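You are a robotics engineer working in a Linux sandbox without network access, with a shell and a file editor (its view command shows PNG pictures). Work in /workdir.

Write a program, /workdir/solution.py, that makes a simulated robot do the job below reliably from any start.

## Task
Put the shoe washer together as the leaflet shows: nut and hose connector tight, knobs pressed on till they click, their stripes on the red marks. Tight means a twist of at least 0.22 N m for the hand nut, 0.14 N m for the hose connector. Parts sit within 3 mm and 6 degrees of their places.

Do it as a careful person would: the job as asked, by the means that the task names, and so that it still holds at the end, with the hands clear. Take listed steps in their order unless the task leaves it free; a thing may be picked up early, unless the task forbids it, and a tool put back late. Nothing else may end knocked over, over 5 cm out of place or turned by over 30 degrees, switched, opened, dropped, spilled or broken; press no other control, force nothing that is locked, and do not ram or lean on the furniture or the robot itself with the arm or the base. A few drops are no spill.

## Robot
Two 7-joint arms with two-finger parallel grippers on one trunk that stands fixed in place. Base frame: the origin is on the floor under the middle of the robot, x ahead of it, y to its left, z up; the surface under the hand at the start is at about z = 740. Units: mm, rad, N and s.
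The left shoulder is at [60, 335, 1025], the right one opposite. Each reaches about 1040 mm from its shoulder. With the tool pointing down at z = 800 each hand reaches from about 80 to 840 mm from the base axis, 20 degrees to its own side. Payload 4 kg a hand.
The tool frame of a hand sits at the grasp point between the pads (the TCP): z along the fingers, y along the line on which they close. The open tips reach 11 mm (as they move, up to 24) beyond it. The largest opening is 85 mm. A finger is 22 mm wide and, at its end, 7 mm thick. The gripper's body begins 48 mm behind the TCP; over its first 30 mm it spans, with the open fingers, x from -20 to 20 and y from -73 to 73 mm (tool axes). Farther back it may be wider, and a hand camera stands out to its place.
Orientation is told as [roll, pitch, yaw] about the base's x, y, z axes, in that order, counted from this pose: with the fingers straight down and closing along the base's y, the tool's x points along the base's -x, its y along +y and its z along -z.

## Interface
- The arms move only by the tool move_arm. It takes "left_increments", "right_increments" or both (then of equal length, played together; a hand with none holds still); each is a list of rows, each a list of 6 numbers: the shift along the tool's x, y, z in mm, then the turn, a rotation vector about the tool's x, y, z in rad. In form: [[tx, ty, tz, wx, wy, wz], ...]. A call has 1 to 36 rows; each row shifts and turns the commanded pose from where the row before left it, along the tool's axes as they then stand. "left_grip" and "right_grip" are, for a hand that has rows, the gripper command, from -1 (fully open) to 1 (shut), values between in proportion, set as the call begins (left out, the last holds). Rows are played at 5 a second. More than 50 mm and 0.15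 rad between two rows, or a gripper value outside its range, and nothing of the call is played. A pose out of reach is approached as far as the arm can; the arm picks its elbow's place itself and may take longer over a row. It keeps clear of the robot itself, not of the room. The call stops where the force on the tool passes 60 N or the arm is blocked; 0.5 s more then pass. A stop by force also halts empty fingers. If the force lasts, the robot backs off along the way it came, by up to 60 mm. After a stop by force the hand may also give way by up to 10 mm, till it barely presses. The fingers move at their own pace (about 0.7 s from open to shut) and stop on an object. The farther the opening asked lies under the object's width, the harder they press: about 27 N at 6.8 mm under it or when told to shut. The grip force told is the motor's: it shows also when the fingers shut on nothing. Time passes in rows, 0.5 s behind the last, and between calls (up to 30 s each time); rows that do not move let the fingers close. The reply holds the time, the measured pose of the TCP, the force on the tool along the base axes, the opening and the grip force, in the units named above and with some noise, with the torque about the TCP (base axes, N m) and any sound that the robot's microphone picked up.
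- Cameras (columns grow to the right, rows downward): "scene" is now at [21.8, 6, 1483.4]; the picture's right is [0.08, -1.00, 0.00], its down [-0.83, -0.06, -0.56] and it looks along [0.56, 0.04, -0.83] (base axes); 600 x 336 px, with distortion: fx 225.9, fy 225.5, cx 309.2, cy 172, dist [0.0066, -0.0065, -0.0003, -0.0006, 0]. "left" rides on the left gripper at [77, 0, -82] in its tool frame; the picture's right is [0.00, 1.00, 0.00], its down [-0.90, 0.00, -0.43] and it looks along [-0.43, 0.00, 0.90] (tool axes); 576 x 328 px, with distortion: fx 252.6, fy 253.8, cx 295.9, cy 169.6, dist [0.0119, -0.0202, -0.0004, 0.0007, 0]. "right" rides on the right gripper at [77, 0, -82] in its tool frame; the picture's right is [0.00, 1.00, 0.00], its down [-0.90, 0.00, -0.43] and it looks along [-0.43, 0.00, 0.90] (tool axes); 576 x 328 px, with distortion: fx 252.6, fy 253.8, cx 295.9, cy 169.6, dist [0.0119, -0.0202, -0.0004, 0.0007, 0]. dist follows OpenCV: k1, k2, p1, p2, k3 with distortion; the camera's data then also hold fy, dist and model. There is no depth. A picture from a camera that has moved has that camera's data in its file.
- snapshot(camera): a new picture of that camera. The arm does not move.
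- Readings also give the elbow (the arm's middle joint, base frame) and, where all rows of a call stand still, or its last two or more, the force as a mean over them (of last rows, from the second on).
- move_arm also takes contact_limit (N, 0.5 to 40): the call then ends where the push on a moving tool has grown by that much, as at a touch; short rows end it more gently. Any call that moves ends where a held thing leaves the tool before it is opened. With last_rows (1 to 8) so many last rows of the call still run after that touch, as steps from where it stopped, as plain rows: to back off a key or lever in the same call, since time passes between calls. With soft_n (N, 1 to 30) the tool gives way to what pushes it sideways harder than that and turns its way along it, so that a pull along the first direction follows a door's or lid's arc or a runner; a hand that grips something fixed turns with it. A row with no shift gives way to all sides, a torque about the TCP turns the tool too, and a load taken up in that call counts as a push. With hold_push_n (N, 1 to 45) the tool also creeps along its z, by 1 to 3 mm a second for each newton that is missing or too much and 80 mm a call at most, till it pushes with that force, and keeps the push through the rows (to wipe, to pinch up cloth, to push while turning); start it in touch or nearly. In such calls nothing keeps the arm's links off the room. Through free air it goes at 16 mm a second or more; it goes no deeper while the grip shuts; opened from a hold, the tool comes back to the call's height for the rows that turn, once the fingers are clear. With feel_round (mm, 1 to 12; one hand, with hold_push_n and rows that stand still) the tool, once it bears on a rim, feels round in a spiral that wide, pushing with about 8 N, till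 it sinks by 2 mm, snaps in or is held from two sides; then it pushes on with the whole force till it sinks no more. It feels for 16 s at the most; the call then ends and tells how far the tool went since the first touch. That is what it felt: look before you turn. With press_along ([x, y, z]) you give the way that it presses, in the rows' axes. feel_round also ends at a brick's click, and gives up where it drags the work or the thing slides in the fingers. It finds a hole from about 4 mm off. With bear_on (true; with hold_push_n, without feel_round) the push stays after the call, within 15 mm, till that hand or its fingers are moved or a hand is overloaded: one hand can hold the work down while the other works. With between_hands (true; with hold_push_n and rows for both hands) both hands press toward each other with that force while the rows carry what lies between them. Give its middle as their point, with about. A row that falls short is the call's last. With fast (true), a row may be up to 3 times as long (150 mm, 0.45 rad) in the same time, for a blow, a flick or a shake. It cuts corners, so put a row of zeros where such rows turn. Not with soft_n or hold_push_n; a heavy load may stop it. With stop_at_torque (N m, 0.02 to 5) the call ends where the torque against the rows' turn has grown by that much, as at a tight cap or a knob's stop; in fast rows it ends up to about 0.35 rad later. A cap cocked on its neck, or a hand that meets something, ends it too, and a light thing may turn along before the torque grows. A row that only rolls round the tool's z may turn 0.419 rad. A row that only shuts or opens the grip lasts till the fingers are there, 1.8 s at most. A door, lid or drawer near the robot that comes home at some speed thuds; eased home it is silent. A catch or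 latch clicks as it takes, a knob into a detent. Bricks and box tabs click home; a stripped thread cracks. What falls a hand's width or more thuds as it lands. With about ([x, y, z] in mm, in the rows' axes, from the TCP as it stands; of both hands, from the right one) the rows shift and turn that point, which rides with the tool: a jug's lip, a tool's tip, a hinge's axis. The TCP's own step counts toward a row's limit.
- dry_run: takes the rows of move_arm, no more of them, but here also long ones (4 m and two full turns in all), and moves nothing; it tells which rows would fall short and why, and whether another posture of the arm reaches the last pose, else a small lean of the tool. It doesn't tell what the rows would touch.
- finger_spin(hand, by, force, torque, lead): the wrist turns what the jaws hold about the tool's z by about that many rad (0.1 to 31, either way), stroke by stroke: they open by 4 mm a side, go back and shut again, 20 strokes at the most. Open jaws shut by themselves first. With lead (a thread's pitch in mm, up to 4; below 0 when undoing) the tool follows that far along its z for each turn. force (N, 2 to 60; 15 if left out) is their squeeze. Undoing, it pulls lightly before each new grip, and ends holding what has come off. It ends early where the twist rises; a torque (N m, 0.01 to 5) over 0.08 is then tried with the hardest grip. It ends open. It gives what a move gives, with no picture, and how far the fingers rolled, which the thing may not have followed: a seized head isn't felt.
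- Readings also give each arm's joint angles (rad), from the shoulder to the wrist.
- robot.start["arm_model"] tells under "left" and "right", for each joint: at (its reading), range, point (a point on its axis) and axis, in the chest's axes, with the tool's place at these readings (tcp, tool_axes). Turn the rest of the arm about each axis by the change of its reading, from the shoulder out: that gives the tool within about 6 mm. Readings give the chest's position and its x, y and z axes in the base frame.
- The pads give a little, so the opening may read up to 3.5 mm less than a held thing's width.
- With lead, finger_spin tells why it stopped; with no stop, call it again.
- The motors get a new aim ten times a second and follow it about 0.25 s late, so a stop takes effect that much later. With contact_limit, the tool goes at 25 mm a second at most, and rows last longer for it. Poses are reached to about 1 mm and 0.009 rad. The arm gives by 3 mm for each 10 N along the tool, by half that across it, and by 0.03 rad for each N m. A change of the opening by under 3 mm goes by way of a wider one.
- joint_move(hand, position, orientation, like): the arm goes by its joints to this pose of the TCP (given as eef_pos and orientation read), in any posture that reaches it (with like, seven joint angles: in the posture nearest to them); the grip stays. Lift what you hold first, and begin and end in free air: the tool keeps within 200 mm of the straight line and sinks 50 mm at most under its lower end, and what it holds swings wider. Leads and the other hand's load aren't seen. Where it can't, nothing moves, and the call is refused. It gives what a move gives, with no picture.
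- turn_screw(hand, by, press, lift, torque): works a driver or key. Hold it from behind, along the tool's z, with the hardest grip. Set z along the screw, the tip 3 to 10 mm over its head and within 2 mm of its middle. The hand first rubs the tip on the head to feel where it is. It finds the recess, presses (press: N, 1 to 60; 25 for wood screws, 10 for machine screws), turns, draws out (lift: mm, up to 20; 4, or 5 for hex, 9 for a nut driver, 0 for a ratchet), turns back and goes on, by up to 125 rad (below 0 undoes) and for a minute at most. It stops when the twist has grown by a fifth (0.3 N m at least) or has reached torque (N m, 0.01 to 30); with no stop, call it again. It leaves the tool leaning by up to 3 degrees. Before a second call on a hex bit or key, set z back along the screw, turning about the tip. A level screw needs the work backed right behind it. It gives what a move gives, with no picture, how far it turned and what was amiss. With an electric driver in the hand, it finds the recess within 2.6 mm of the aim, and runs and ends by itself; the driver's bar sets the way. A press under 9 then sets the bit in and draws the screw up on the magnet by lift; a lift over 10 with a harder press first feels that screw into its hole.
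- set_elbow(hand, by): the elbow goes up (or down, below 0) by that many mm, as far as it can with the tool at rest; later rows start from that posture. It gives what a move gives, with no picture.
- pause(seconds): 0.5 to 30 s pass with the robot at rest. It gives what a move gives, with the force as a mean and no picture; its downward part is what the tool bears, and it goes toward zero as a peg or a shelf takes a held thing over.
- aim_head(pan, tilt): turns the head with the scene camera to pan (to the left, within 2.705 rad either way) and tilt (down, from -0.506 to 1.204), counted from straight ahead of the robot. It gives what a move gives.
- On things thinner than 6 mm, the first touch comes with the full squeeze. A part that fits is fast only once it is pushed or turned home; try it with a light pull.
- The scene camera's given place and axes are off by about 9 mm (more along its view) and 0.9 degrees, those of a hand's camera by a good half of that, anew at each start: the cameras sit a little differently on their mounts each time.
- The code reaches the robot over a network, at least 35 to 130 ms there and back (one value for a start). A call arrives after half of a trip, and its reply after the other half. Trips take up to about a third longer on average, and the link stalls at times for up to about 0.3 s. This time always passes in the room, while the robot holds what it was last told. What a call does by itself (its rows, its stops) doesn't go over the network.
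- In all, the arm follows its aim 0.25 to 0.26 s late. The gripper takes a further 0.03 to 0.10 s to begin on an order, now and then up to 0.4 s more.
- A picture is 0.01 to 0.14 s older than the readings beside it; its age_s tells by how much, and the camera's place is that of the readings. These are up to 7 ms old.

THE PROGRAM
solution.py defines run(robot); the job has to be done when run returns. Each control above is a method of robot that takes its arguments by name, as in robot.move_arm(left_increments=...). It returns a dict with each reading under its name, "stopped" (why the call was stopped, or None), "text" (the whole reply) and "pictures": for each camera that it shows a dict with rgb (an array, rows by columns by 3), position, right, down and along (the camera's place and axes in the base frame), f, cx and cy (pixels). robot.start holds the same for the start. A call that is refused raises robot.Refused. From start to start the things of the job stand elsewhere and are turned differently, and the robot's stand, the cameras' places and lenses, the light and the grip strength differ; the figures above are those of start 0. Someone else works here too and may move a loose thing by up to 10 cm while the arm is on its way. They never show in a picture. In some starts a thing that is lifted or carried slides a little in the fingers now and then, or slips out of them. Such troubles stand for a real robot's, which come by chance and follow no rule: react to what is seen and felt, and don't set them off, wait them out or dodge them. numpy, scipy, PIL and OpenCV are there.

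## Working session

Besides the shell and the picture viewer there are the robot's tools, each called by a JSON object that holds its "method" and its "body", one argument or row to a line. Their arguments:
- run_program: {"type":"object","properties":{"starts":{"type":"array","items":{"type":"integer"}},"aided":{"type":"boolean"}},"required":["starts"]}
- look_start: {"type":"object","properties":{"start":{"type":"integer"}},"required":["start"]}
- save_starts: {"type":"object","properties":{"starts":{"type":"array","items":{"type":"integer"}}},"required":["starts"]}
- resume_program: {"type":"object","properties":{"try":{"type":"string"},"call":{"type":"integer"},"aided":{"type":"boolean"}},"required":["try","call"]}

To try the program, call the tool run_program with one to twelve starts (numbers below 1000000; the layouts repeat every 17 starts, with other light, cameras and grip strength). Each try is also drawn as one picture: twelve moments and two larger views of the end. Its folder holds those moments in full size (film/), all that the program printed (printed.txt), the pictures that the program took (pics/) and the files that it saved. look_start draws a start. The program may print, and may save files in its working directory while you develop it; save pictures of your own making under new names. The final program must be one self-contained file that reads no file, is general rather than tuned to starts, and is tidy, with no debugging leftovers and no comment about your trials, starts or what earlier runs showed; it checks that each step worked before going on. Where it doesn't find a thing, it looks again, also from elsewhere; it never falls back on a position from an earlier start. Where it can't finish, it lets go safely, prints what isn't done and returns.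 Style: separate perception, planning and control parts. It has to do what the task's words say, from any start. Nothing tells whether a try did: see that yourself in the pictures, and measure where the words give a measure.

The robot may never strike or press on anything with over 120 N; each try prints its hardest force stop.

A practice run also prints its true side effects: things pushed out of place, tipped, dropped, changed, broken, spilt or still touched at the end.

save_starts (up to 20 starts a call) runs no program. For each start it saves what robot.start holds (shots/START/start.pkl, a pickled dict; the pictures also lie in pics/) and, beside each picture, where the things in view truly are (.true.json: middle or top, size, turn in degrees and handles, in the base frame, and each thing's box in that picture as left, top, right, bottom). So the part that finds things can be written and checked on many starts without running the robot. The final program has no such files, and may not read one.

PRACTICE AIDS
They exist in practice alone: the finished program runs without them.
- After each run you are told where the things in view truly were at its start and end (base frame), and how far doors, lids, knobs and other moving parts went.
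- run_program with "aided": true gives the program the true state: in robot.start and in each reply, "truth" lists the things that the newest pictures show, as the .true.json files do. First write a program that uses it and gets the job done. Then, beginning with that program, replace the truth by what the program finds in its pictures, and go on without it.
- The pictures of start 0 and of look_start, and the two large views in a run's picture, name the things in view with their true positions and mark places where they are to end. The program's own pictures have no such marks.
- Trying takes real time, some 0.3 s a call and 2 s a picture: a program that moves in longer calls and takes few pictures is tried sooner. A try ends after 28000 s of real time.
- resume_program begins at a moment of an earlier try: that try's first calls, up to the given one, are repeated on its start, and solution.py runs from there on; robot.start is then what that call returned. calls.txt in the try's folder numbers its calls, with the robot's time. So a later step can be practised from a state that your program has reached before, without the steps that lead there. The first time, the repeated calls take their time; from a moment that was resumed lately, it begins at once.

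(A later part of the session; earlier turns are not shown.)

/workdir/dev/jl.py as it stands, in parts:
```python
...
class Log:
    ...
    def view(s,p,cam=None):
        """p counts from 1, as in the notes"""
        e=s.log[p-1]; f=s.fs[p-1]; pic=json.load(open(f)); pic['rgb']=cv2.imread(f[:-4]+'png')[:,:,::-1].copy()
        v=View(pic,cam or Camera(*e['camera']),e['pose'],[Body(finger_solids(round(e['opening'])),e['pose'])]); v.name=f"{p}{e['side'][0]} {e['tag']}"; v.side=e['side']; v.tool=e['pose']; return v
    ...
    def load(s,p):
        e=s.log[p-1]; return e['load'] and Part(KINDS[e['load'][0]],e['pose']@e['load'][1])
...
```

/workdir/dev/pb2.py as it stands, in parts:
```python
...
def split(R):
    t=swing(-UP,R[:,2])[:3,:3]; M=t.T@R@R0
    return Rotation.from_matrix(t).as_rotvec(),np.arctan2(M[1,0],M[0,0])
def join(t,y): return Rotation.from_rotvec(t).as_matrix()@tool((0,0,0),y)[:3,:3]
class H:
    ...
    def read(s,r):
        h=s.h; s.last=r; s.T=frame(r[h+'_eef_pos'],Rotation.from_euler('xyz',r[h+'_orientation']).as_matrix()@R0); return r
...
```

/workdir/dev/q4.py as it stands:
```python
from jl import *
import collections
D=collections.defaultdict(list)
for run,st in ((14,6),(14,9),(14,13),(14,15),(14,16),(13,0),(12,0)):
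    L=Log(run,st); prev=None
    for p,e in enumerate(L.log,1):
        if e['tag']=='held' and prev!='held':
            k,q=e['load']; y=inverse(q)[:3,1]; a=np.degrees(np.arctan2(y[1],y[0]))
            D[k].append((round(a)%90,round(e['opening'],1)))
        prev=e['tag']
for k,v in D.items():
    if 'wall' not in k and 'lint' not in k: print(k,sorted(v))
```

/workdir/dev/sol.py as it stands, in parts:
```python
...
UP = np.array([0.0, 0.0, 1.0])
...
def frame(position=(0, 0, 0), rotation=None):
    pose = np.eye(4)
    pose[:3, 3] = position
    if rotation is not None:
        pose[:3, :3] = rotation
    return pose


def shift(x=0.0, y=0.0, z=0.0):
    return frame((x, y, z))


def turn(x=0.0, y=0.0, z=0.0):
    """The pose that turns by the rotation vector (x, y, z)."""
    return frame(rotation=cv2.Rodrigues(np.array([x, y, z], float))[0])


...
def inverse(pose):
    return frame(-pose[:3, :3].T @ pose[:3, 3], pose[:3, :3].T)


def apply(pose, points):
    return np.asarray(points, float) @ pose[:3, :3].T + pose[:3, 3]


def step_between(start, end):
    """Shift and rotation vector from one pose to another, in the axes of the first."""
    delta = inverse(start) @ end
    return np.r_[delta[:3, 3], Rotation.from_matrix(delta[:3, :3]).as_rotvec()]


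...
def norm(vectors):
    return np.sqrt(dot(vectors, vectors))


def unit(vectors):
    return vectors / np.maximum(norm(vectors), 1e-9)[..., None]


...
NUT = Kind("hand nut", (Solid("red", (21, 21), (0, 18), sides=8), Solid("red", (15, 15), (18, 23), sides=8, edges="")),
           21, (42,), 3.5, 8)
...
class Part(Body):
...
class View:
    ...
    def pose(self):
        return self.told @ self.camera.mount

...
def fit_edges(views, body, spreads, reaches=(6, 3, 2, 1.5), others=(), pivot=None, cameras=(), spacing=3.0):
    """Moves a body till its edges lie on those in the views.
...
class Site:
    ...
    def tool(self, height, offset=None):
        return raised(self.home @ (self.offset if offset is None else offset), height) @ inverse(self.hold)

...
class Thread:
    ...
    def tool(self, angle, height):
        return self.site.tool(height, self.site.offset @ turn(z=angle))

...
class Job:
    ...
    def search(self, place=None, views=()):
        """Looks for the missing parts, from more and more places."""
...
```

```bash
cd /workdir/dev; export OMP_NUM_THREADS=1 OPENBLAS_NUM_THREADS=1; sed -i 's/,(13,0),(12,0)):/,(13,0)):/' q4.py; python3 q4.py; cat > q5.py <<'E'
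from jl import *
import sys
def cases():
    for run,st in ((14,6),(14,9),(14,13),(14,15),(14,16),(13,0)):
        L=Log(run,st); prev=None
        for p,e in enumerate(L.log,1):
            if e['tag']=='held' and prev!='held': yield L,st,p
            prev=e['tag']
if __name__=='__main__':
  rows=[]
  for L,st,p in cases():
    v=L.view(p); part=L.load(p); tool=v.tool; kind=part.kind
    closing=tool[:3,1]; up=unit(UP-closing*closing[2]); pivot=frame(tool[:3,3],np.c_[np.cross(closing,up),closing,up])
    spin=0.004 if len(kind.widths)>1 or kind is NUT else 0.03
    def f(pose,across,down,tip,r=(6,3,2,1.5)): return fit_edges([v],Part(kind,pose),(across,0.3,down,0.005,tip,spin),r,pivot=pivot)
    out=[]
    for dz,tip in ((0,0),(3,0),(6,0),(0,0.12)):
        pr=pivot@shift(z=dz)@turn(y=tip)@inverse(pivot)@part.pose
        a=f(pr,0.5,0.3,0.04 if kind.is_long else 0.01); b=f(pr,0.5,4,0.04 if kind.is_long else 0.01); c=f(pr,2,4,0.12)
        def e(x): 
            d=pivot[:3,:3].T@(x.pose-part.pose)[:3,3]; t=step_between(pivot,x.pose@inverse(part.pose)@pivot)[4]
            return [x.share,d[0],d[2],np.degrees(t)]
        out.append([e(a),e(b),e(c)])
    rows.append((kind.name,st,p,np.array(out)))
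  pickle.dump(rows,open('held.pkl','wb'))
E
time python3 q5.py; cat > q6.py <<'E'
import pickle,numpy as np,collections
np.set_printoptions(precision=2,suppress=True,linewidth=200)
D=collections.defaultdict(list)
for k,st,p,o in pickle.load(open('held.pkl','rb')): D['ring' if 'ring' in k else k].append(o)
for k,o in D.items():
    o=np.array(o); print(k,len(o))
    for i,n in enumerate(('none','dz3','dz6','tip7')):
        s=f'  {n:5s}'
        for j in range(3):
            q=o[:,i,j]; s+=f' | sh {np.percentile(q[:,0],10):.2f} {np.median(q[:,0]):.2f} x {q[:,1].mean():4.1f}±{q[:,1].std():.1f} z {q[:,2].mean():4.1f}±{q[:,2].std():.1f} t {q[:,3].mean():4.1f}±{q[:,3].std():.1f}'
        print(s)
E
python3 q6.py
```

```text
wash disc [(0, 43.7), (0, 43.7), (0, 43.7), (0, 43.8), (45, 45.2), (45, 45.5)]
black brush ring [(15, 41.3), (30, 40.0), (45, 41.1), (45, 41.1), (75, 41.2), (75, 41.5)]
spacer [(0, 34.3), (0, 34.3), (0, 35.5), (15, 34.7), (30, 34.2), (30, 34.3), (30, 35.3), (45, 35.3), (60, 33.9), (75, 33.9), (75, 35.0)]
orange brush ring [(0, 40.2), (15, 40.9), (30, 40.0), (30, 40.1), (45, 41.2), (60, 39.8)]
yellow brush ring [(0, 39.9), (0, 40.0), (15, 41.3), (30, 40.2), (45, 41.1), (75, 41.2)]
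hand nut [(0, 42.0), (0, 42.0), (45, 42.1), (45, 42.1), (45, 42.2), (60, 44.8)]
knob [(0, 33.7), (15, 33.1), (15, 33.9), (45, 32.1), (60, 34.1), (60, 34.1), (60, 34.4), (60, 34.5), (60, 34.7), (75, 32.5), (75, 32.9), (75, 33.9), (75, 34.5)]
soap cup [(0, 35.8), (0, 35.9), (0, 35.9), (0, 35.9)]
hose connector [(0, 28.0), (0, 28.6), (15, 28.9), (30, 29.0), (45, 28.8)]
wash disc 6
  none  | sh 0.94 0.95 x -0.4±0.4 z -0.2±0.2 t -0.1±0.1 | sh 0.93 0.96 x -0.4±0.4 z -0.2±0.3 t -0.1±0.1 | sh 0.94 0.96 x -0.4±0.4 z -0.2±0.3 t -0.2±0.2
  dz3   | sh 0.80 0.86 x -0.3±0.4 z  1.2±0.2 t -1.3±0.4 | sh 0.94 0.96 x -0.4±0.4 z -0.2±0.3 t -0.1±0.1 | sh 0.94 0.96 x -0.4±0.4 z -0.2±0.3 t -0.2±0.2
  dz6   | sh 0.51 0.58 x  0.2±0.5 z  4.6±0.3 t -3.0±0.5 | sh 0.93 0.96 x -0.4±0.4 z -0.2±0.3 t -0.1±0.2 | sh 0.94 0.96 x -0.4±0.4 z -0.2±0.3 t -0.2±0.2
  tip7  | sh 0.50 0.75 x -1.6±1.2 z  0.0±0.7 t  2.8±2.5 | sh 0.47 0.53 x -1.9±1.1 z -1.2±0.9 t  3.4±2.2 | sh 0.80 0.95 x -0.6±0.5 z -0.2±0.3 t  0.4±1.1
ring 18
  none  | sh 0.53 0.76 x -0.6±0.3 z -0.2±0.1 t  0.4±0.2 | sh 0.61 0.86 x  0.2±0.2 z -1.2±0.6 t  0.2±0.2 | sh 0.55 0.83 x -0.0±0.8 z -1.2±0.9 t  0.8±0.6
  dz3   | sh 0.06 0.27 x -0.7±0.6 z  2.8±0.2 t -0.0±0.1 | sh 0.41 0.80 x  0.1±0.1 z -0.5±1.4 t  0.2±0.2 | sh 0.45 0.82 x -0.1±1.2 z -0.2±1.7 t  0.2±2.0
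  dz6   | sh 0.01 0.11 x -0.2±0.5 z  6.0±0.1 t -0.0±0.1 | sh 0.04 0.24 x -0.0±0.1 z  3.6±3.2 t  0.0±0.1 | sh 0.05 0.22 x  0.4±2.0 z  4.6±2.9 t -1.5±4.2
  tip7  | sh 0.30 0.52 x -4.4±0.4 z  0.4±0.2 t  6.4±0.2 | sh 0.29 0.50 x -4.8±0.2 z  1.2±0.6 t  6.5±0.2 | sh 0.58 0.85 x -0.4±1.0 z -1.0±1.0 t  1.2±0.7
spacer 11
  none  | sh 0.77 0.83 x -0.2±0.2 z -0.2±0.1 t  0.2±0.2 | sh 0.79 0.82 x -0.1±0.4 z -0.3±0.7 t  0.0±0.2 | sh 0.63 0.80 x -0.6±0.7 z  0.8±1.3 t -0.5±1.1
  dz3   | sh 0.61 0.65 x -1.2±0.8 z  2.7±0.2 t -0.2±0.1 | sh 0.68 0.81 x -0.1±0.4 z  0.3±1.6 t  0.1±0.2 | sh 0.58 0.64 x -1.4±1.6 z  2.2±2.9 t  0.5±3.6
  dz6   | sh 0.28 0.31 x -0.3±0.6 z  6.0±0.1 t  0.1±0.3 | sh 0.23 0.33 x -0.1±0.2 z  5.2±2.9 t  0.1±0.2 | sh 0.31 0.36 x -4.0±2.0 z  8.6±4.2 t  4.0±4.9
  tip7  | sh 0.45 0.49 x -2.7±0.6 z  0.3±0.3 t  6.4±0.2 | sh 0.46 0.51 x -3.0±0.2 z  1.6±1.8 t  6.6±0.2 | sh 0.63 0.80 x -0.5±0.7 z  0.6±1.2 t -0.4±1.1
hand nut 6
  none  | sh 0.63 0.73 x  0.1±0.3 z -0.1±0.1 t -0.2±0.5 | sh 0.77 0.87 x  0.7±0.4 z -1.4±0.3 t  0.2±0.3 | sh 0.74 0.82 x  1.9±0.4 z -2.6±0.5 t -1.8±1.2
  dz3   | sh 0.53 0.64 x -0.8±0.3 z  2.7±0.1 t -0.3±0.4 | sh 0.61 0.69 x  0.4±0.5 z -0.1±1.0 t -0.1±0.3 | sh 0.66 0.82 x  1.6±0.6 z -1.9±0.8 t -1.5±1.1
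  dz6   | sh 0.37 0.43 x -1.5±0.6 z  5.7±0.1 t  0.3±0.1 | sh 0.62 0.68 x  0.2±0.4 z  0.5±0.7 t -0.2±0.3 | sh 0.72 0.79 x  1.6±0.6 z -2.0±0.9 t -1.5±1.0
  tip7  | sh 0.56 0.59 x -2.3±0.5 z  0.2±0.1 t  6.4±0.3 | sh 0.55 0.62 x -2.2±0.7 z  0.1±0.5 t  6.4±0.2 | sh 0.81 0.86 x  1.7±0.4 z -2.3±0.3 t -1.0±1.1
wall brush 34
  none  | sh 0.69 0.84 x  0.6±4.5 z -0.2±0.3 t -0.3±1.5 | sh 0.69 0.84 x  1.6±4.4 z -1.9±1.6 t -0.5±1.5 | sh 0.72 0.86 x -0.1±6.6 z -4.2±3.2 t  0.5±2.4
  dz3   | sh 0.64 0.73 x  1.0±3.7 z  2.9±0.3 t -0.4±1.3 | sh 0.69 0.82 x  1.3±4.5 z -0.4±2.5 t -0.4±1.5 | sh 0.65 0.88 x -0.1±5.0 z -2.3±3.9 t  0.4±1.8
  dz6   | sh 0.64 0.71 x  0.8±4.4 z  6.0±0.2 t -0.3±1.5 | sh 0.64 0.73 x  1.2±4.3 z  3.2±3.8 t -0.4±1.5 | sh 0.63 0.74 x  0.5±4.9 z  1.4±4.7 t  0.0±1.8
  tip7  | sh 0.49 0.72 x -6.2±8.9 z  0.1±0.9 t  1.9±3.0 | sh 0.51 0.80 x -5.3±9.2 z -0.7±3.0 t  1.8±2.9 | sh 0.53 0.82 x -7.5±13.0 z -2.9±2.9 t  2.9±4.5
lint filter 10
  none  | sh 0.60 0.80 x -1.7±3.5 z  0.1±0.3 t  0.6±1.1 | sh 0.57 0.83 x -0.2±2.2 z -0.8±1.0 t  0.1±0.7 | sh 0.62 0.70 x -3.5±5.0 z -3.4±3.2 t  1.7±2.0
  dz3   | sh 0.54 0.75 x -1.3±3.9 z  2.9±0.3 t  0.2±1.3 | sh 0.61 0.81 x -1.2±3.2 z  0.1±0.9 t  0.4±1.1 | sh 0.61 0.68 x -3.5±5.0 z -2.4±2.9 t  1.6±2.0
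  dz6   | sh 0.41 0.63 x -1.0±3.4 z  6.1±0.1 t  0.3±0.9 | sh 0.60 0.79 x -1.3±3.4 z  2.3±3.0 t  0.4±1.1 | sh 0.56 0.66 x -4.1±6.3 z  2.5±3.8 t  1.5±2.1
  tip7  | sh 0.50 0.60 x -6.3±6.1 z  0.5±0.7 t  2.2±2.0 | sh 0.53 0.69 x -6.7±7.1 z  0.1±2.1 t  2.2±2.3 | sh 0.49 0.69 x -10.4±8.3 z -2.8±3.7 t  4.3±2.7
knob 13
  none  | sh 0.65 0.79 x -0.8±0.6 z  0.1±0.3 t  0.2±0.3 | sh 0.70 0.78 x -0.7±0.9 z -0.5±1.9 t  0.2±0.3 | sh 0.74 0.84 x -0.6±2.2 z -1.1±3.2 t  1.0±2.9
  dz3   | sh 0.45 0.63 x -1.3±0.9 z  2.5±0.4 t  0.5±0.5 | sh 0.68 0.78 x -0.6±0.9 z -0.2±2.0 t  0.2±0.3 | sh 0.72 0.84 x -0.9±2.4 z -0.8±3.4 t  2.4±4.1
  dz6   | sh 0.27 0.38 x -0.6±0.4 z  5.8±0.1 t -0.0±0.2 | sh 0.34 0.46 x -0.2±0.6 z  2.0±2.0 t  0.1±0.3 | sh 0.36 0.57 x  0.2±2.4 z  1.5±3.3 t -0.6±5.0
  tip7  | sh 0.62 0.71 x -2.1±0.5 z  0.5±0.5 t  6.2±0.3 | sh 0.68 0.74 x -2.4±0.4 z  0.6±1.3 t  6.2±0.3 | sh 0.71 0.84 x -1.3±1.1 z -0.3±2.2 t  2.2±2.5
soap cup 4
  none  | sh 0.69 0.78 x  0.7±0.5 z -0.6±0.2 t -0.2±0.7 | sh 0.78 0.82 x  1.9±0.6 z -1.4±0.9 t -1.3±0.9 | sh 0.71 0.86 x  2.4±0.4 z -1.7±0.9 t -1.6±1.1
  dz3   | sh 0.36 0.58 x -0.5±0.8 z  2.4±0.5 t -0.2±0.9 | sh 0.71 0.83 x  1.6±0.8 z -1.3±1.0 t -0.7±1.3 | sh 0.73 0.87 x  2.7±0.5 z -1.7±0.9 t -1.9±0.8
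  dz6   | sh 0.30 0.33 x  0.6±0.8 z  5.9±0.2 t -0.9±0.7 | sh 0.32 0.51 x  1.1±0.5 z  4.1±2.6 t -0.6±0.9 | sh 0.32 0.52 x  2.0±1.1 z  4.5±3.0 t -2.2±2.4
  tip7  | sh 0.60 0.63 x -2.2±1.0 z  0.1±0.6 t  4.5±1.3 | sh 0.64 0.66 x -2.5±1.4 z  0.5±1.4 t  4.6±1.4 | sh 0.72 0.86 x  2.1±0.6 z -1.7±0.9 t -1.1±1.4
hose connector 5
  none  | sh 0.85 0.92 x  0.2±0.3 z -0.2±0.0 t -0.3±0.2 | sh 0.85 0.94 x  0.4±0.3 z -0.7±0.2 t -0.3±0.2 | sh 0.84 0.93 x  0.5±0.4 z -0.8±0.3 t -0.3±0.3
  dz3   | sh 0.44 0.58 x -1.1±0.5 z  2.6±0.1 t  0.1±0.5 | sh 0.84 0.90 x  0.4±0.3 z -0.7±0.2 t -0.3±0.2 | sh 0.73 0.93 x  0.1±0.9 z -0.4±0.7 t  0.4±1.7
  dz6   | sh 0.22 0.38 x -0.7±0.5 z  5.9±0.1 t  0.2±0.3 | sh 0.22 0.39 x  0.1±0.4 z  3.3±3.3 t -0.1±0.3 | sh 0.25 0.36 x -1.0±1.6 z  2.9±3.1 t  2.6±3.1
  tip7  | sh 0.47 0.48 x -3.7±0.3 z  0.6±0.6 t  6.7±0.3 | sh 0.47 0.57 x -3.6±0.8 z  0.9±1.8 t  6.7±0.1 | sh 0.66 0.79 x -0.0±0.7 z  0.2±1.2 t  0.3±0.5
real	0m18.458s
user	0m17.580s
sys	0m0.485s
```

```bash
cd /workdir/dev; export OMP_NUM_THREADS=1 OPENBLAS_NUM_THREADS=1; cat > q7.py <<'E'
from q5 import *
R=[]
for L,st,p in cases():
    v=L.view(p); part=L.load(p); tool=v.tool; kind=part.kind
    if not kind.is_long: continue
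    closing=tool[:3,1]; up=unit(UP-closing*closing[2]); pivot=frame(tool[:3,3],np.c_[np.cross(closing,up),closing,up])
    def f(pose,across,down,tip,r=(6,3,2,1.5)): return fit_edges([v],Part(kind,pose),(across,0.3,down,0.005,tip,0.004),r,pivot=pivot)
    def e(x): 
        d=pivot[:3,:3].T@(x.pose-part.pose)[:3,3]; return np.array([x.share,d[0],d[1]])
    eye=apply(inverse(part.pose),v.eye); a=f(part.pose,.5,.3,.04)
    txt=open(L.d+'/printed.txt').read(); n=len(re.findall(rf' p{p} laid',txt))
    R.append((round(np.degrees(np.arctan2(eye[1],eye[0]))/90)%4,kind.name[:4],st,p,np.round(eye).astype(int),e(f(part.pose,.5,.3,.01,(2,1.5))),e(a),n))
for r in sorted(R,key=lambda r:r[:4]): print(*r)
E
python3 q7.py
```

```text
0 lint 15 69 [ 28   0 285] [ 0.9  -0.08 -0.27] [0.84 1.24 0.2 ] 1
0 lint 16 110 [ 18   0 294] [ 0.85 -0.64  0.01] [ 0.69 -4.79  0.23] 1
0 wall 6 62 [ 74   5 259] [ 0.78  1.29 -0.37] [ 0.73 -3.56 -0.44] 1
0 wall 9 57 [ 51   9 274] [ 0.77  1.81 -0.52] [ 0.85  6.52 -0.02] 4
0 wall 13 52 [ 72   7 255] [ 0.81  0.77 -0.27] [ 0.8   2.78 -0.44] 1
0 wall 13 61 [ 47   7 272] [ 0.78  1.11 -0.4 ] [ 0.85  2.45 -0.53] 1
0 wall 16 72 [ 77   5 267] [ 0.75  1.1  -0.92] [ 0.73 -2.46 -0.92] 1
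1 lint 6 71 [  4  77 258] [0.91 0.41 0.33] [0.92 0.42 0.34] 1
1 lint 9 69 [ -1  80 255] [ 0.92  1.   -1.07] [ 0.91  0.62 -1.06] 1
1 lint 13 560 [  1  76 255] [ 0.92 -0.22 -0.19] [ 0.92 -0.22 -0.2 ] 1
1 lint 15 72 [  1  17 277] [0.97 0.77 0.06] [0.95 1.39 0.2 ] 1
1 wall 6 53 [  4  83 259] [ 0.8   0.12 -0.29] [ 0.91  0.35 -0.3 ] 1
1 wall 6 56 [  0  84 262] [0.89 1.29 0.51] [0.87 1.35 0.5 ] 1
1 wall 6 68 [  0  56 279] [ 0.84  0.38 -0.31] [  0.68 -13.52  -0.03] 3
1 wall 9 49 [ -1  86 256] [0.88 0.11 0.29] [0.89 0.12 0.29] 0
1 wall 13 109 [  0  38 286] [0.98 0.27 0.29] [ 0.57 -9.31 -1.03] 1
1 wall 15 60 [  3  62 273] [0.95 1.41 0.34] [ 0.72 -4.27  2.84] 1
1 wall 15 63 [  3  36 284] [0.96 0.46 0.67] [ 0.66 -5.65 -0.58] 1
1 wall 16 75 [ -1  81 248] [0.91 0.08 0.01] [0.92 0.23 0.01] 1
1 wall 16 78 [  3  27 294] [ 0.78 -0.32 -0.06] [ 0.73  6.06 -0.  ] 0
1 wall 16 80 [  3  28 294] [ 0.44 -0.4   0.  ] [0.91 9.91 0.  ] 0
1 wall 16 86 [  3  26 292] [0.97 0.31 0.01] [1.   8.33 0.01] 1
1 wall 16 92 [  3  27 293] [0.79 0.02 0.05] [0.74 1.11 0.07] 1
2 lint 9 72 [-68   5 253] [ 0.74  1.69 -1.06] [ 0.58 -5.22  0.92] 1
2 wall 9 61 [-44  10 269] [0.71 0.08 0.13] [ 0.73 -3.97  1.76] 1
2 wall 15 66 [-23   8 275] [ 0.88  1.33 -0.21] [ 0.91  2.24 -0.2 ] 1
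2 wall 16 95 [-50   7 263] [ 0.72  0.54 -0.15] [ 0.67  0.2  -0.14] 1
3 lint 6 74 [  0 -46 279] [ 0.73  0.66 -1.33] [ 0.6  -7.66 -3.25] 1
3 lint 13 557 [  0 -78 255] [ 0.72  2.78 -0.02] [0.75 2.92 0.02] 2
3 lint 16 98 [  1 -46 264] [ 0.79  1.54 -1.05] [ 0.67 -5.38 -3.23] 1
3 wall 6 59 [ -4 -64 259] [ 0.84  2.63 -0.55] [ 0.84  1.69 -0.84] 1
3 wall 6 65 [  0 -68 262] [ 0.83 -0.16 -0.41] [ 0.87  0.57 -0.33] 2
3 wall 9 46 [ -2 -60 252] [0.74 0.74 0.58] [0.84 2.27 0.85] 2
3 wall 9 51 [  1 -68 256] [0.8  0.98 0.05] [0.8  1.71 0.07] 2
3 wall 9 54 [  1 -69 256] [ 0.83  1.18 -0.37] [ 0.87  1.47 -0.34] 1
3 wall 9 64 [ -2 -94 216] [ 0.95  2.76 -0.48] [ 0.94  3.27 -0.48] 2
3 wall 13 49 [ -1 -64 254] [ 0.71 -2.54  0.1 ] [ 0.81 -1.8   0.09] 1
3 wall 13 55 [  0 -94 234] [ 0.86  2.28 -0.85] [ 0.8   2.58 -0.85] 4
3 wall 13 58 [  0 -48 275] [ 0.81  0.5  -0.54] [ 0.82  0.47 -0.55] 3
3 wall 15 47 [ -3 -70 254] [0.83 1.83 1.21] [0.83 2.2  1.19] 4
3 wall 15 51 [  1 -63 248] [0.94 1.41 0.02] [0.94 1.54 0.02] 0
3 wall 15 53 [ -3 -71 253] [ 0.85  0.54 -0.01] [ 0.85  0.25 -0.06] 1
3 wall 15 56 [  1 -62 248] [0.88 4.1  0.01] [0.9  4.69 0.04] 4
3 wall 16 69 [  1 -63 245] [0.8  0.08 0.02] [0.9  0.87 0.04] 2
```

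```bash
cd /workdir/dev; export OMP_NUM_THREADS=1 OPENBLAS_NUM_THREADS=1; cat > q8.py <<'E'
from jl import *
import sys
run=int(sys.argv[1])
def arr(l,k): return np.array(re.search(k+r'=\[([^]]*)\]',l).group(1).split(),float)
for d in sorted(glob.glob(f'/workdir/runs/{run:03d}_start*')):
    st=int(d.split('start')[-1]); L=Log(run,st); lines=[l for l in open(d+'/printed.txt') if 'washer  share' not in l and 'HEARD' not in l]
    for i,l in enumerate(lines):
        if ' laid ' in l:
            p=int(l.split()[3][1:]); e=L.log[p-1]; part=L.load(p)
            if part is None: continue
            rad=unit((part.pose-e['washer'])[:3,3]*(1,1,0)); tan=np.cross(UP,rad)
            F,M=arr(l,'F'),arr(l,'M'); f=(F*(1,1,0)+np.array([-M[1],M[0],0])/0.177*2)/3
            v=L.view(p); eye=apply(inverse(part.pose),v.eye); g=round(np.degrees(np.arctan2(eye[1],eye[0]))/90)%4
            out=[]
            for m in lines[i+1:i+4]:
                if ' lower ' not in m or 'to=13' in m: break
                out.append(re.search(r'at=(\S+)',m).group(1)[:5]+('T' if 'touched=True' in m else '')+f' M{norm(arr(m,"M")):.2f} z{arr(m,"M")[2]:.2f} o{arr(m,"off")[:2].round(1)}')
            print(st,p,part.kind.name[:4],'g',g,f'fr {-f@rad:5.2f} ft {f@tan:5.2f} fz {F[2]:5.2f}',' | '.join(out))
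E
python3 q8.py 14 | cut -c1-150
```

```text
13 49 wall g 3 fr  1.82 ft -0.02 fz -0.58 125.3 M0.25 z0.13 o[-0.5  0.9] | 98.84 M0.23 z0.20 o[-0.2  0.6] | -0.98 M0.16 z0.13 o[0.2 0.4]
13 52 wall g 0 fr  1.23 ft -1.01 fz  0.56 124.2 M0.11 z-0.03 o[-0.6  0.4] | 99.12 M0.05 z0.01 o[-0.2  0.4] | 1.02T M0.03 z0.00 o[-0.1 -0.1]
13 55 wall g 3 fr -0.00 ft  0.09 fz -0.59 131.6T M0.05 z0.02 o[-0.8  1.3]
13 55 wall g 3 fr  0.25 ft  1.59 fz -0.58 123.4 M0.29 z-0.03 o[0.9 3.8] | 98.75 M0.33 z-0.02 o[0.2 2.5]
13 55 wall g 3 fr  0.57 ft -1.68 fz  0.13 123.8 M0.17 z0.00 o[-1.3  3.1] | 98.75 M0.37 z0.01 o[-0.6  1.7]
13 55 wall g 3 fr  0.43 ft  1.88 fz  0.03 123.2 M0.21 z-0.01 o[1.2 2. ] | 98.26 M0.21 z-0.04 o[0.5 1.3] | 0.66 M0.15 z-0.03 o[-0.4  1.4]
13 58 wall g 3 fr -0.29 ft  0.01 fz -0.66 132.9T M0.04 z-0.01 o[-2.5  2.3]
13 58 wall g 3 fr  0.07 ft -0.00 fz -0.92 132.6T M0.08 z-0.01 o[2.2 4.2]
13 58 wall g 3 fr  1.81 ft  0.18 fz  0.15 124.0 M0.34 z0.07 o[-1.1  3.5] | 98.19 M0.28 z-0.01 o[-1.3  2.4] | -3.35 M0.16 z0.04 o[-1.1  1.8]
13 61 wall g 0 fr -0.02 ft -1.71 fz  0.56 124.1 M0.41 z0.03 o[-0.4  1.4] | 97.54 M0.21 z-0.03 o[-0.6  0.8] | -0.32 M0.13 z-0.09 o[-0.1  0.8]
13 109 wall g 1 fr -0.13 ft -0.56 fz  0.04 123.8 M0.10 z-0.07 o[-0.6  1.1] | 98.33 M0.18 z0.00 o[-0.4  0.8] | 1.04T M0.07 z0.02 o[0.2 0.6]
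13 557 lint g 3 fr -0.20 ft -0.10 fz -0.68 122.9 M0.17 z0.00 o[-0.6  2.3] | 97.88 M0.34 z0.05 o[-1.1  1.8]
13 557 lint g 3 fr  0.01 ft  1.59 fz -0.39 124.3 M0.35 z0.03 o[0.1 1.9] | 99.68 M0.31 z0.10 o[-0.  2.] | -1.82 M0.21 z0.20 o[-1.1  2. ]
13 560 lint g 1 fr  1.61 ft -1.37 fz  1.01 122.4 M0.31 z0.01 o[-0.6  0.3] | 98.05 M0.04 z0.01 o[-0.3 -0. ] | 1.05 M0.10 z0.02 o[0.8 0.1]
15 47 wall g 3 fr  0.10 ft -1.02 fz -0.50 128.7T M0.05 z-0.02 o[-0.5  1.4]
15 47 wall g 3 fr  1.12 ft  2.05 fz -0.02 128.1T M0.03 z0.01 o[0.1 1.5]
15 47 wall g 3 fr  0.65 ft -1.74 fz -0.93 127.6T M0.15 z0.13 o[-0.8  1.6]
15 47 wall g 3 fr  0.72 ft  2.02 fz  0.30 127.6T M0.11 z0.10 o[0.5 1.3]
15 48 wall g 3 fr  0.31 ft -1.68 fz -0.03 123.3 M0.41 z-0.02 o[-0.2  2.1] | 98.19 M0.27 z0.00 o[-0.8  1.9] | -1.58 M0.26 z0.04 o[-0.8  1.4]
15 53 wall g 3 fr -0.06 ft -0.12 fz -0.78 124.3 M0.05 z-0.02 o[-0.7 -0.4] | 98.44 M0.10 z-0.01 o[ 0.5 -1.3] | 1.14T M0.16 z0.05 o[ 0.2 -1.7]
15 56 wall g 3 fr  0.44 ft -1.46 fz -0.50 123.4 M0.16 z-0.03 o[-0.8  2.8] | 97.51 M0.33 z-0.06 o[-0.6  2.7]
15 56 wall g 3 fr  0.49 ft  2.04 fz  0.01 123.0 M0.25 z0.01 o[0.4 2.7] | 98.12 M0.39 z0.00 o[0.4 2. ]
15 56 wall g 3 fr  0.68 ft -2.43 fz -0.94 123.1 M0.26 z-0.06 o[-0.8  2.8] | 97.62 M0.33 z-0.06 o[0.3 1.7]
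15 56 wall g 3 fr  0.39 ft  1.82 fz -0.12 123.7 M0.41 z0.03 o[0.3 2.3] | 97.90 M0.39 z-0.07 o[0.4 1.5]
15 57 wall g 3 fr -0.10 ft -0.01 fz -0.75 123.5 M0.05 z-0.01 o[0.  1.3] | 98.44 M0.38 z0.04 o[0.3 1.4]
15 57 wall g 3 fr  0.17 ft -0.28 fz -0.89 123.1 M0.08 z-0.03 o[0.2 2.1] | 98.75 M0.18 z-0.05 o[-0.8  1.4] | -1.84T M0.19 z0.00 o[-0.9  1.8]
15 60 wall g 1 fr  1.97 ft -0.90 fz  1.09 123.0 M0.40 z0.05 o[-0.2 -0.4] | 98.36 M0.17 z0.01 o[ 0.3 -0. ] | 0.76T M0.11 z0.08 o[0.6 0.6]
15 63 wall g 1 fr  1.33 ft -0.93 fz  0.70 123.5 M0.26 z0.00 o[-0.4  1.6] | 98.59 M0.07 z0.00 o[-0.4  1.3] | 0.89 M0.05 z0.05 o[-0.3  0.7]
15 66 wall g 2 fr  1.75 ft  0.04 fz  0.36 123.5 M0.26 z0.07 o[-0.1  0.5] | 98.37 M0.11 z0.05 o[-0.3  0.4] | 0.66 M0.04 z-0.02 o[-0.8 -0.1]
15 69 lint g 0 fr  1.67 ft -0.28 fz  0.13 124.4 M0.24 z-0.04 o[-1.8  0.5] | 98.70 M0.07 z-0.04 o[-1.4  0.7] | 0.20T M0.12 z-0.05 o[-0.8  0.3]
15 72 lint g 1 fr  0.50 ft -0.86 fz  0.08 122.8 M0.32 z0.03 o[-0.2  0.8] | 98.35 M0.11 z0.02 o[-0.3  0.9] | -0.81 M0.03 z0.03 o[ 0.8 -0. ]
16 69 wall g 3 fr  0.12 ft -0.42 fz -0.30 124.0 M0.24 z0.00 o[-0.1  0.8] | 97.01 M0.36 z0.01 o[-0.4  1.2]
16 69 wall g 3 fr  0.18 ft  1.58 fz -0.42 122.7 M0.25 z-0.02 o[0.7 1.8] | 98.77 M0.19 z-0.03 o[0.9 0.5] | 27.32T M0.09 z-0.02 o[1.2 1.1]
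16 72 wall g 0 fr  0.99 ft -0.19 fz -0.87 122.8 M0.09 z0.00 o[-0.1  2. ] | 97.88 M0.18 z-0.01 o[0.4 1.4] | 0.88T M0.11 z-0.04 o[0.8 1.1]
16 75 wall g 1 fr  1.88 ft  0.15 fz -0.10 123.1 M0.38 z0.02 o[-0.8 -0.1] | 98.67 M0.04 z0.00 o[-0.4  0. ] | -0.14 M0.25 z0.02 o[-0.  -0.5]
16 86 wall g 1 fr  0.73 ft -1.33 fz -0.13 124.2 M0.16 z-0.02 o[-0.8  2.1] | 98.14 M0.10 z0.04 o[-0.4  1.5] | 0.94 M0.25 z0.01 o[-0.   1.2]
16 92 wall g 1 fr  1.42 ft -0.22 fz  0.39 123.6 M0.22 z-0.04 o[-2.5  1.2] | 98.36 M0.12 z0.01 o[-1.4  0.3] | -0.25 M0.19 z-0.08 o[-0.8 -0. ]
16 95 wall g 2 fr  1.85 ft -1.43 fz  0.94 123.9 M0.29 z0.20 o[-1.9  1.5] | 99.19 M0.11 z0.11 o[-1.3  1.7] | 2.40T M0.12 z0.06 o[-2.   1.4]
16 98 lint g 3 fr  1.13 ft -1.46 fz  0.19 123.4 M0.37 z-0.04 o[0.2 1.6] | 98.08 M0.20 z0.01 o[1.3 1.3] | 0.74T M0.04 z-0.03 o[0.2 1. ]
16 110 lint g 0 fr  0.77 ft -2.22 fz -0.03 123.2 M0.33 z0.00 o[0.7 1.1] | 96.98 M0.15 z0.02 o[0.8 0.5] | 0.63T M0.05 z0.05 o[1.  0.1]
6 53 wall g 1 fr  1.63 ft  0.03 fz  0.38 123.1 M0.20 z0.04 o[-1.4  0.9] | 98.17 M0.01 z-0.01 o[-1.   0.3] | -1.31 M0.06 z0.03 o[ 0.2 -0.4]
6 56 wall g 1 fr  1.83 ft -0.06 fz -0.38 123.9 M0.17 z-0.05 o[-0.8  0.8] | 98.62 M0.03 z0.02 o[0.1 0.9] | 0.14 M0.10 z-0.03 o[-0.2 -0.3]
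6 59 wall g 3 fr  0.12 ft -0.99 fz -0.27 123.1 M0.11 z-0.01 o[-0.5  2.2] | 98.36 M0.28 z-0.03 o[-0.1  1.4] | 1.12T M0.13 z-0.06 o[-0.4  0.3]
6 62 wall g 0 fr  1.08 ft  0.08 fz -0.75 123.2 M0.18 z-0.02 o[-1.8  1.6] | 98.54 M0.16 z-0.03 o[-1.   0.8] | -0.23T M0.06 z-0.01 o[-0.6  0.4]
6 65 wall g 3 fr  0.25 ft -0.06 fz -0.39 125.5T M0.10 z-0.09 o[-0.5  1. ]
6 65 wall g 3 fr  0.31 ft  0.75 fz -0.50 125.1 M0.26 z-0.13 o[0.5 0.8] | 99.79 M0.33 z-0.23 o[0.2 0.7] | -1.66T M0.06 z-0.06 o[0.4 1. ]
6 68 wall g 1 fr  1.66 ft  0.06 fz  0.36 127.6T M0.25 z0.25 o[-0.8  3.2]
6 68 wall g 1 fr  1.87 ft -0.11 fz  0.38 132.1T M0.11 z0.00 o[3.5 2. ]
6 68 wall g 1 fr  1.32 ft  0.09 fz -0.63 121.8 M0.19 z0.02 o[-3.8  1.8] | 97.45 M0.04 z-0.01 o[-0.6 -0.6] | 9.92T M0.07 z0.05 o[-3.2 -7.2]
6 71 lint g 1 fr  0.91 ft -1.05 fz -0.18 122.9 M0.14 z0.00 o[-1.3 -0.1] | 97.84 M0.18 z0.01 o[ 0.1 -0.3] | 1.54T M0.08 z0.02 o[ 0.4 -0.4]
6 74 lint g 3 fr  0.63 ft -0.98 fz  0.24 123.6 M0.28 z-0.01 o[-0.8  1.8] | 98.59 M0.16 z0.07 o[-0.6  1. ] | 1.11T M0.03 z-0.01 o[-0.5  0.9]
9 46 wall g 3 fr  0.06 ft -0.02 fz -0.44 123.4 M0.12 z0.02 o[-0.5  1.9] | 98.76 M0.39 z0.06 o[-0.3  0.9]
9 46 wall g 3 fr  0.84 ft  1.17 fz -0.37 124.0 M0.32 z0.00 o[0.4 1.3] | 98.64 M0.03 z0.00 o[-0.5  1. ] | -2.24 M0.06 z0.04 o[-0.6  1.6]
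9 51 wall g 3 fr -0.13 ft -0.12 fz -0.75 122.9 M0.16 z0.00 o[-0.7  1.8] | 98.09 M0.34 z-0.03 o[-1.   1.4]
9 51 wall g 3 fr  0.44 ft  2.23 fz -0.13 123.7 M0.46 z-0.01 o[0.1 1.8] | 98.76 M0.27 z-0.02 o[0.1 1.5] | -1.72 M0.27 z0.00 o[0.5 1.3]
9 54 wall g 3 fr -0.11 ft -0.20 fz -0.57 124.4 M0.03 z-0.01 o[0.  1.6] | 98.37 M0.05 z0.00 o[0.4 0.5] | -1.53 M0.08 z-0.04 o[0.6 1.2]
9 57 wall g 0 fr  2.79 ft  0.09 fz  0.20 130.1T M0.13 z-0.01 o[-1.  -3.2]
9 57 wall g 0 fr  2.95 ft  0.22 fz  0.23 130.4T M0.08 z0.00 o[ 2.4 -3.4]
9 57 wall g 0 fr  3.18 ft  0.57 fz  1.54 131.3T M0.06 z0.01 o[-2.  -2.1]
9 57 wall g 0 fr  0.15 ft  0.26 fz  2.41 135.7T M0.01 z0.00 o[3.  3.1]
9 58 wall g 0 fr  1.42 ft  0.17 fz -0.73 123.4 M0.34 z0.04 o[-1.6 -0.2] | 99.01 M0.24 z0.04 o[-1.4 -0.1] | -0.05T M0.20 z0.05 o[-1.1 -0.4]
9 61 wall g 2 fr  1.11 ft -0.10 fz -0.10 123.5 M0.31 z0.05 o[-1.4  0.7] | 98.04 M0.07 z0.02 o[-0.6  0.7] | 0.45 M0.16 z0.03 o[-0.7  1. ]
9 64 wall g 3 fr -0.05 ft -1.09 fz -0.35 123.7 M0.30 z0.01 o[-0.8  2.4] | 98.58 M0.35 z0.03 o[-0.1  1.7]
9 64 wall g 3 fr  0.38 ft  1.23 fz  0.54 123.7 M0.20 z0.01 o[1.2 1. ] | 98.47 M0.14 z-0.01 o[1.4 1. ] | 0.27 M0.19 z0.02 o[0.1 0.5]
9 69 lint g 1 fr  1.35 ft -0.04 fz -0.69 124.0 M0.29 z-0.04 o[-1.1 -0.2] | 98.99 M0.17 z0.00 o[ 0.1 -0.3] | -0.52T M0.05 z0.00 o[-0.2 -0.4]
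9 72 lint g 2 fr  0.84 ft -0.10 fz -0.32 124.0 M0.15 z0.01 o[-1.   0.7] | 99.10 M0.20 z-0.02 o[-1.6  1.2] | 0.29 M0.14 z0.03 o[-1.3  0.9]
```

```bash
cd /workdir; wc -l src/*.py; cat src/70_hand.py
```

```text
    19 src/00_head.py
   259 src/10_geometry.py
   224 src/20_shapes.py
   256 src/30_vision.py
   435 src/40_finding.py
   125 src/45_scene.py
   191 src/50_paths.py
   241 src/60_grasps.py
    96 src/70_hand.py
   224 src/75_fitting.py
   389 src/80_job.py
  2459 total
# ======================================================================================
# Control: a hand
# ======================================================================================

class Setback(Exception):
    """Something didn't go as planned; the step is to be tried anew."""


class Hand:
    """Moves one hand and keeps its readings."""

    def __init__(self, robot, side):
        self.robot, self.side, self.arm = robot, side, Arm(side, robot.start)
        self.camera, self.heard = Camera(), ""
        self.load, self.width = None, FULL_OPENING      # the held part, in the tool's frame, and the opening asked for
        self._read(robot.start)
        self.aim = self.pose

    def _read(self, reply):
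        def reading(name):
            return np.array(reply[f"{self.side}_{name}"], float)

        self.pose = frame(reading("eef_pos"), Rotation.from_euler("xyz", reading("orientation")).as_matrix()) @ downward()
        self.force = reading("mean force" if f"{self.side}_mean force" in reply else "ft_force")
        self.torque, self.opening = reading("wrist_torque"), float(reading("opening"))
        self.heard += str(reply.get("heard") or "")
        CLOCK[0] = float(reply["time"]); CLOCK[1] += 1  #DEBUG
        if reply.get("heard"): note("HEARD", None, what=reply["heard"])  #DEBUG

    def _rows(self, poses):
        return [step_between(before, after).tolist() for before, after in zip([self.aim, *poses], poses)]

    def can_follow(self, poses):
        """Asks the robot whether the arm, as it stands, gets along a way."""
        stride = int(np.ceil(len(poses) / 36))
        try:
            reply = self.robot.dry_run(**{f"{self.side}_increments": self._rows(poses[::-1][::stride][::-1])})
        except self.robot.Refused as refusal:
            note("dry run refused", None, why=refusal)  #DEBUG
            return False
        CLOCK[1] += 1  #DEBUG
        if "fall short" in reply["text"]: note("dry run", poses[-1], text=reply["text"][:400].replace("\n", " "))  #DEBUG
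        return "fall short" not in reply["text"]

    def follow(self, poses, still=0, opening=None, touching=False, **limits):
        """Goes through poses, a row each; True if a limit on force or torque ended it early."""
        poses = [*poses]
        poses += [poses[-1] if poses else self.aim] * still
        if opening is not None and opening != self.width:
            self.width = opening
            limits[f"{self.side}_grip"] = float(np.clip(1 - 2 * opening / FULL_OPENING, -1, 1))
        for first in range(0, len(poses), 36):
            chunk = poses[first:first + 36]
            reply = self.robot.move_arm(**{f"{self.side}_increments": self._rows(chunk)}, **limits)
            self._read(reply)
            stop, short = reply["stopped"] or "", any("out of reach" in name for name in reply)
            if stop and "asked" not in stop or short: note("STOP", self.pose, text=reply["text"][:300].replace("\n", " "))  #DEBUG
            self.aim = self.pose if stop or short else chunk[-1]
            if self.load is not None and ("left the tool" in stop or self.opening < min(self.load.kind.widths) / 2):
                kind, self.load = self.load.kind, None
                raise Setback(f"the {kind.name} left the fingers")
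            if "asked" in stop or "left the tool" in stop:
                return True
            if stop or short and gap(self.pose, chunk[-1])[0] > 4:
                raise Setback(stop or "a pose was out of reach")
        if not touching and norm(self.force) < 3:
            self.aim = blend(self.aim, self.pose, 0.5)
        return False

    def go(self, pose, pace=30.0, **options):
        return self.follow(line(self.aim, pose, pace), **options)

    def settle(self, pose, point=(0, 0, 0), within=0.5):
        """Goes to a pose, and corrects till a point in the tool's frame is where it should be."""
        for _ in range(4):
            self.go(pose, 20, still=1)
            if norm((apply(self.pose, point) - apply(pose, point)) * (1, 1, 0.4)) < within:
                break

    def rise(self, height, **options):
        """Draws the fingers off whatever is between them."""
        return self.go(lifted(self.aim, [height])[0], 20, **options)

    def grip(self, opening):
        self.follow([], still=1, opening=opening, touching=True)

    def let_go(self):
        self.load = None
        self.grip(min(round(self.opening) + RELEASE, FULL_OPENING))

    def view(self, picture):
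        return View(picture, self.camera, self.pose, [Body(finger_solids(round(self.opening)), self.pose)])

    def look(self):
        CLOCK[1] += 1  #DEBUG
        return self.view(self.robot.snapshot(camera=self.side)["pictures"][self.side])
```

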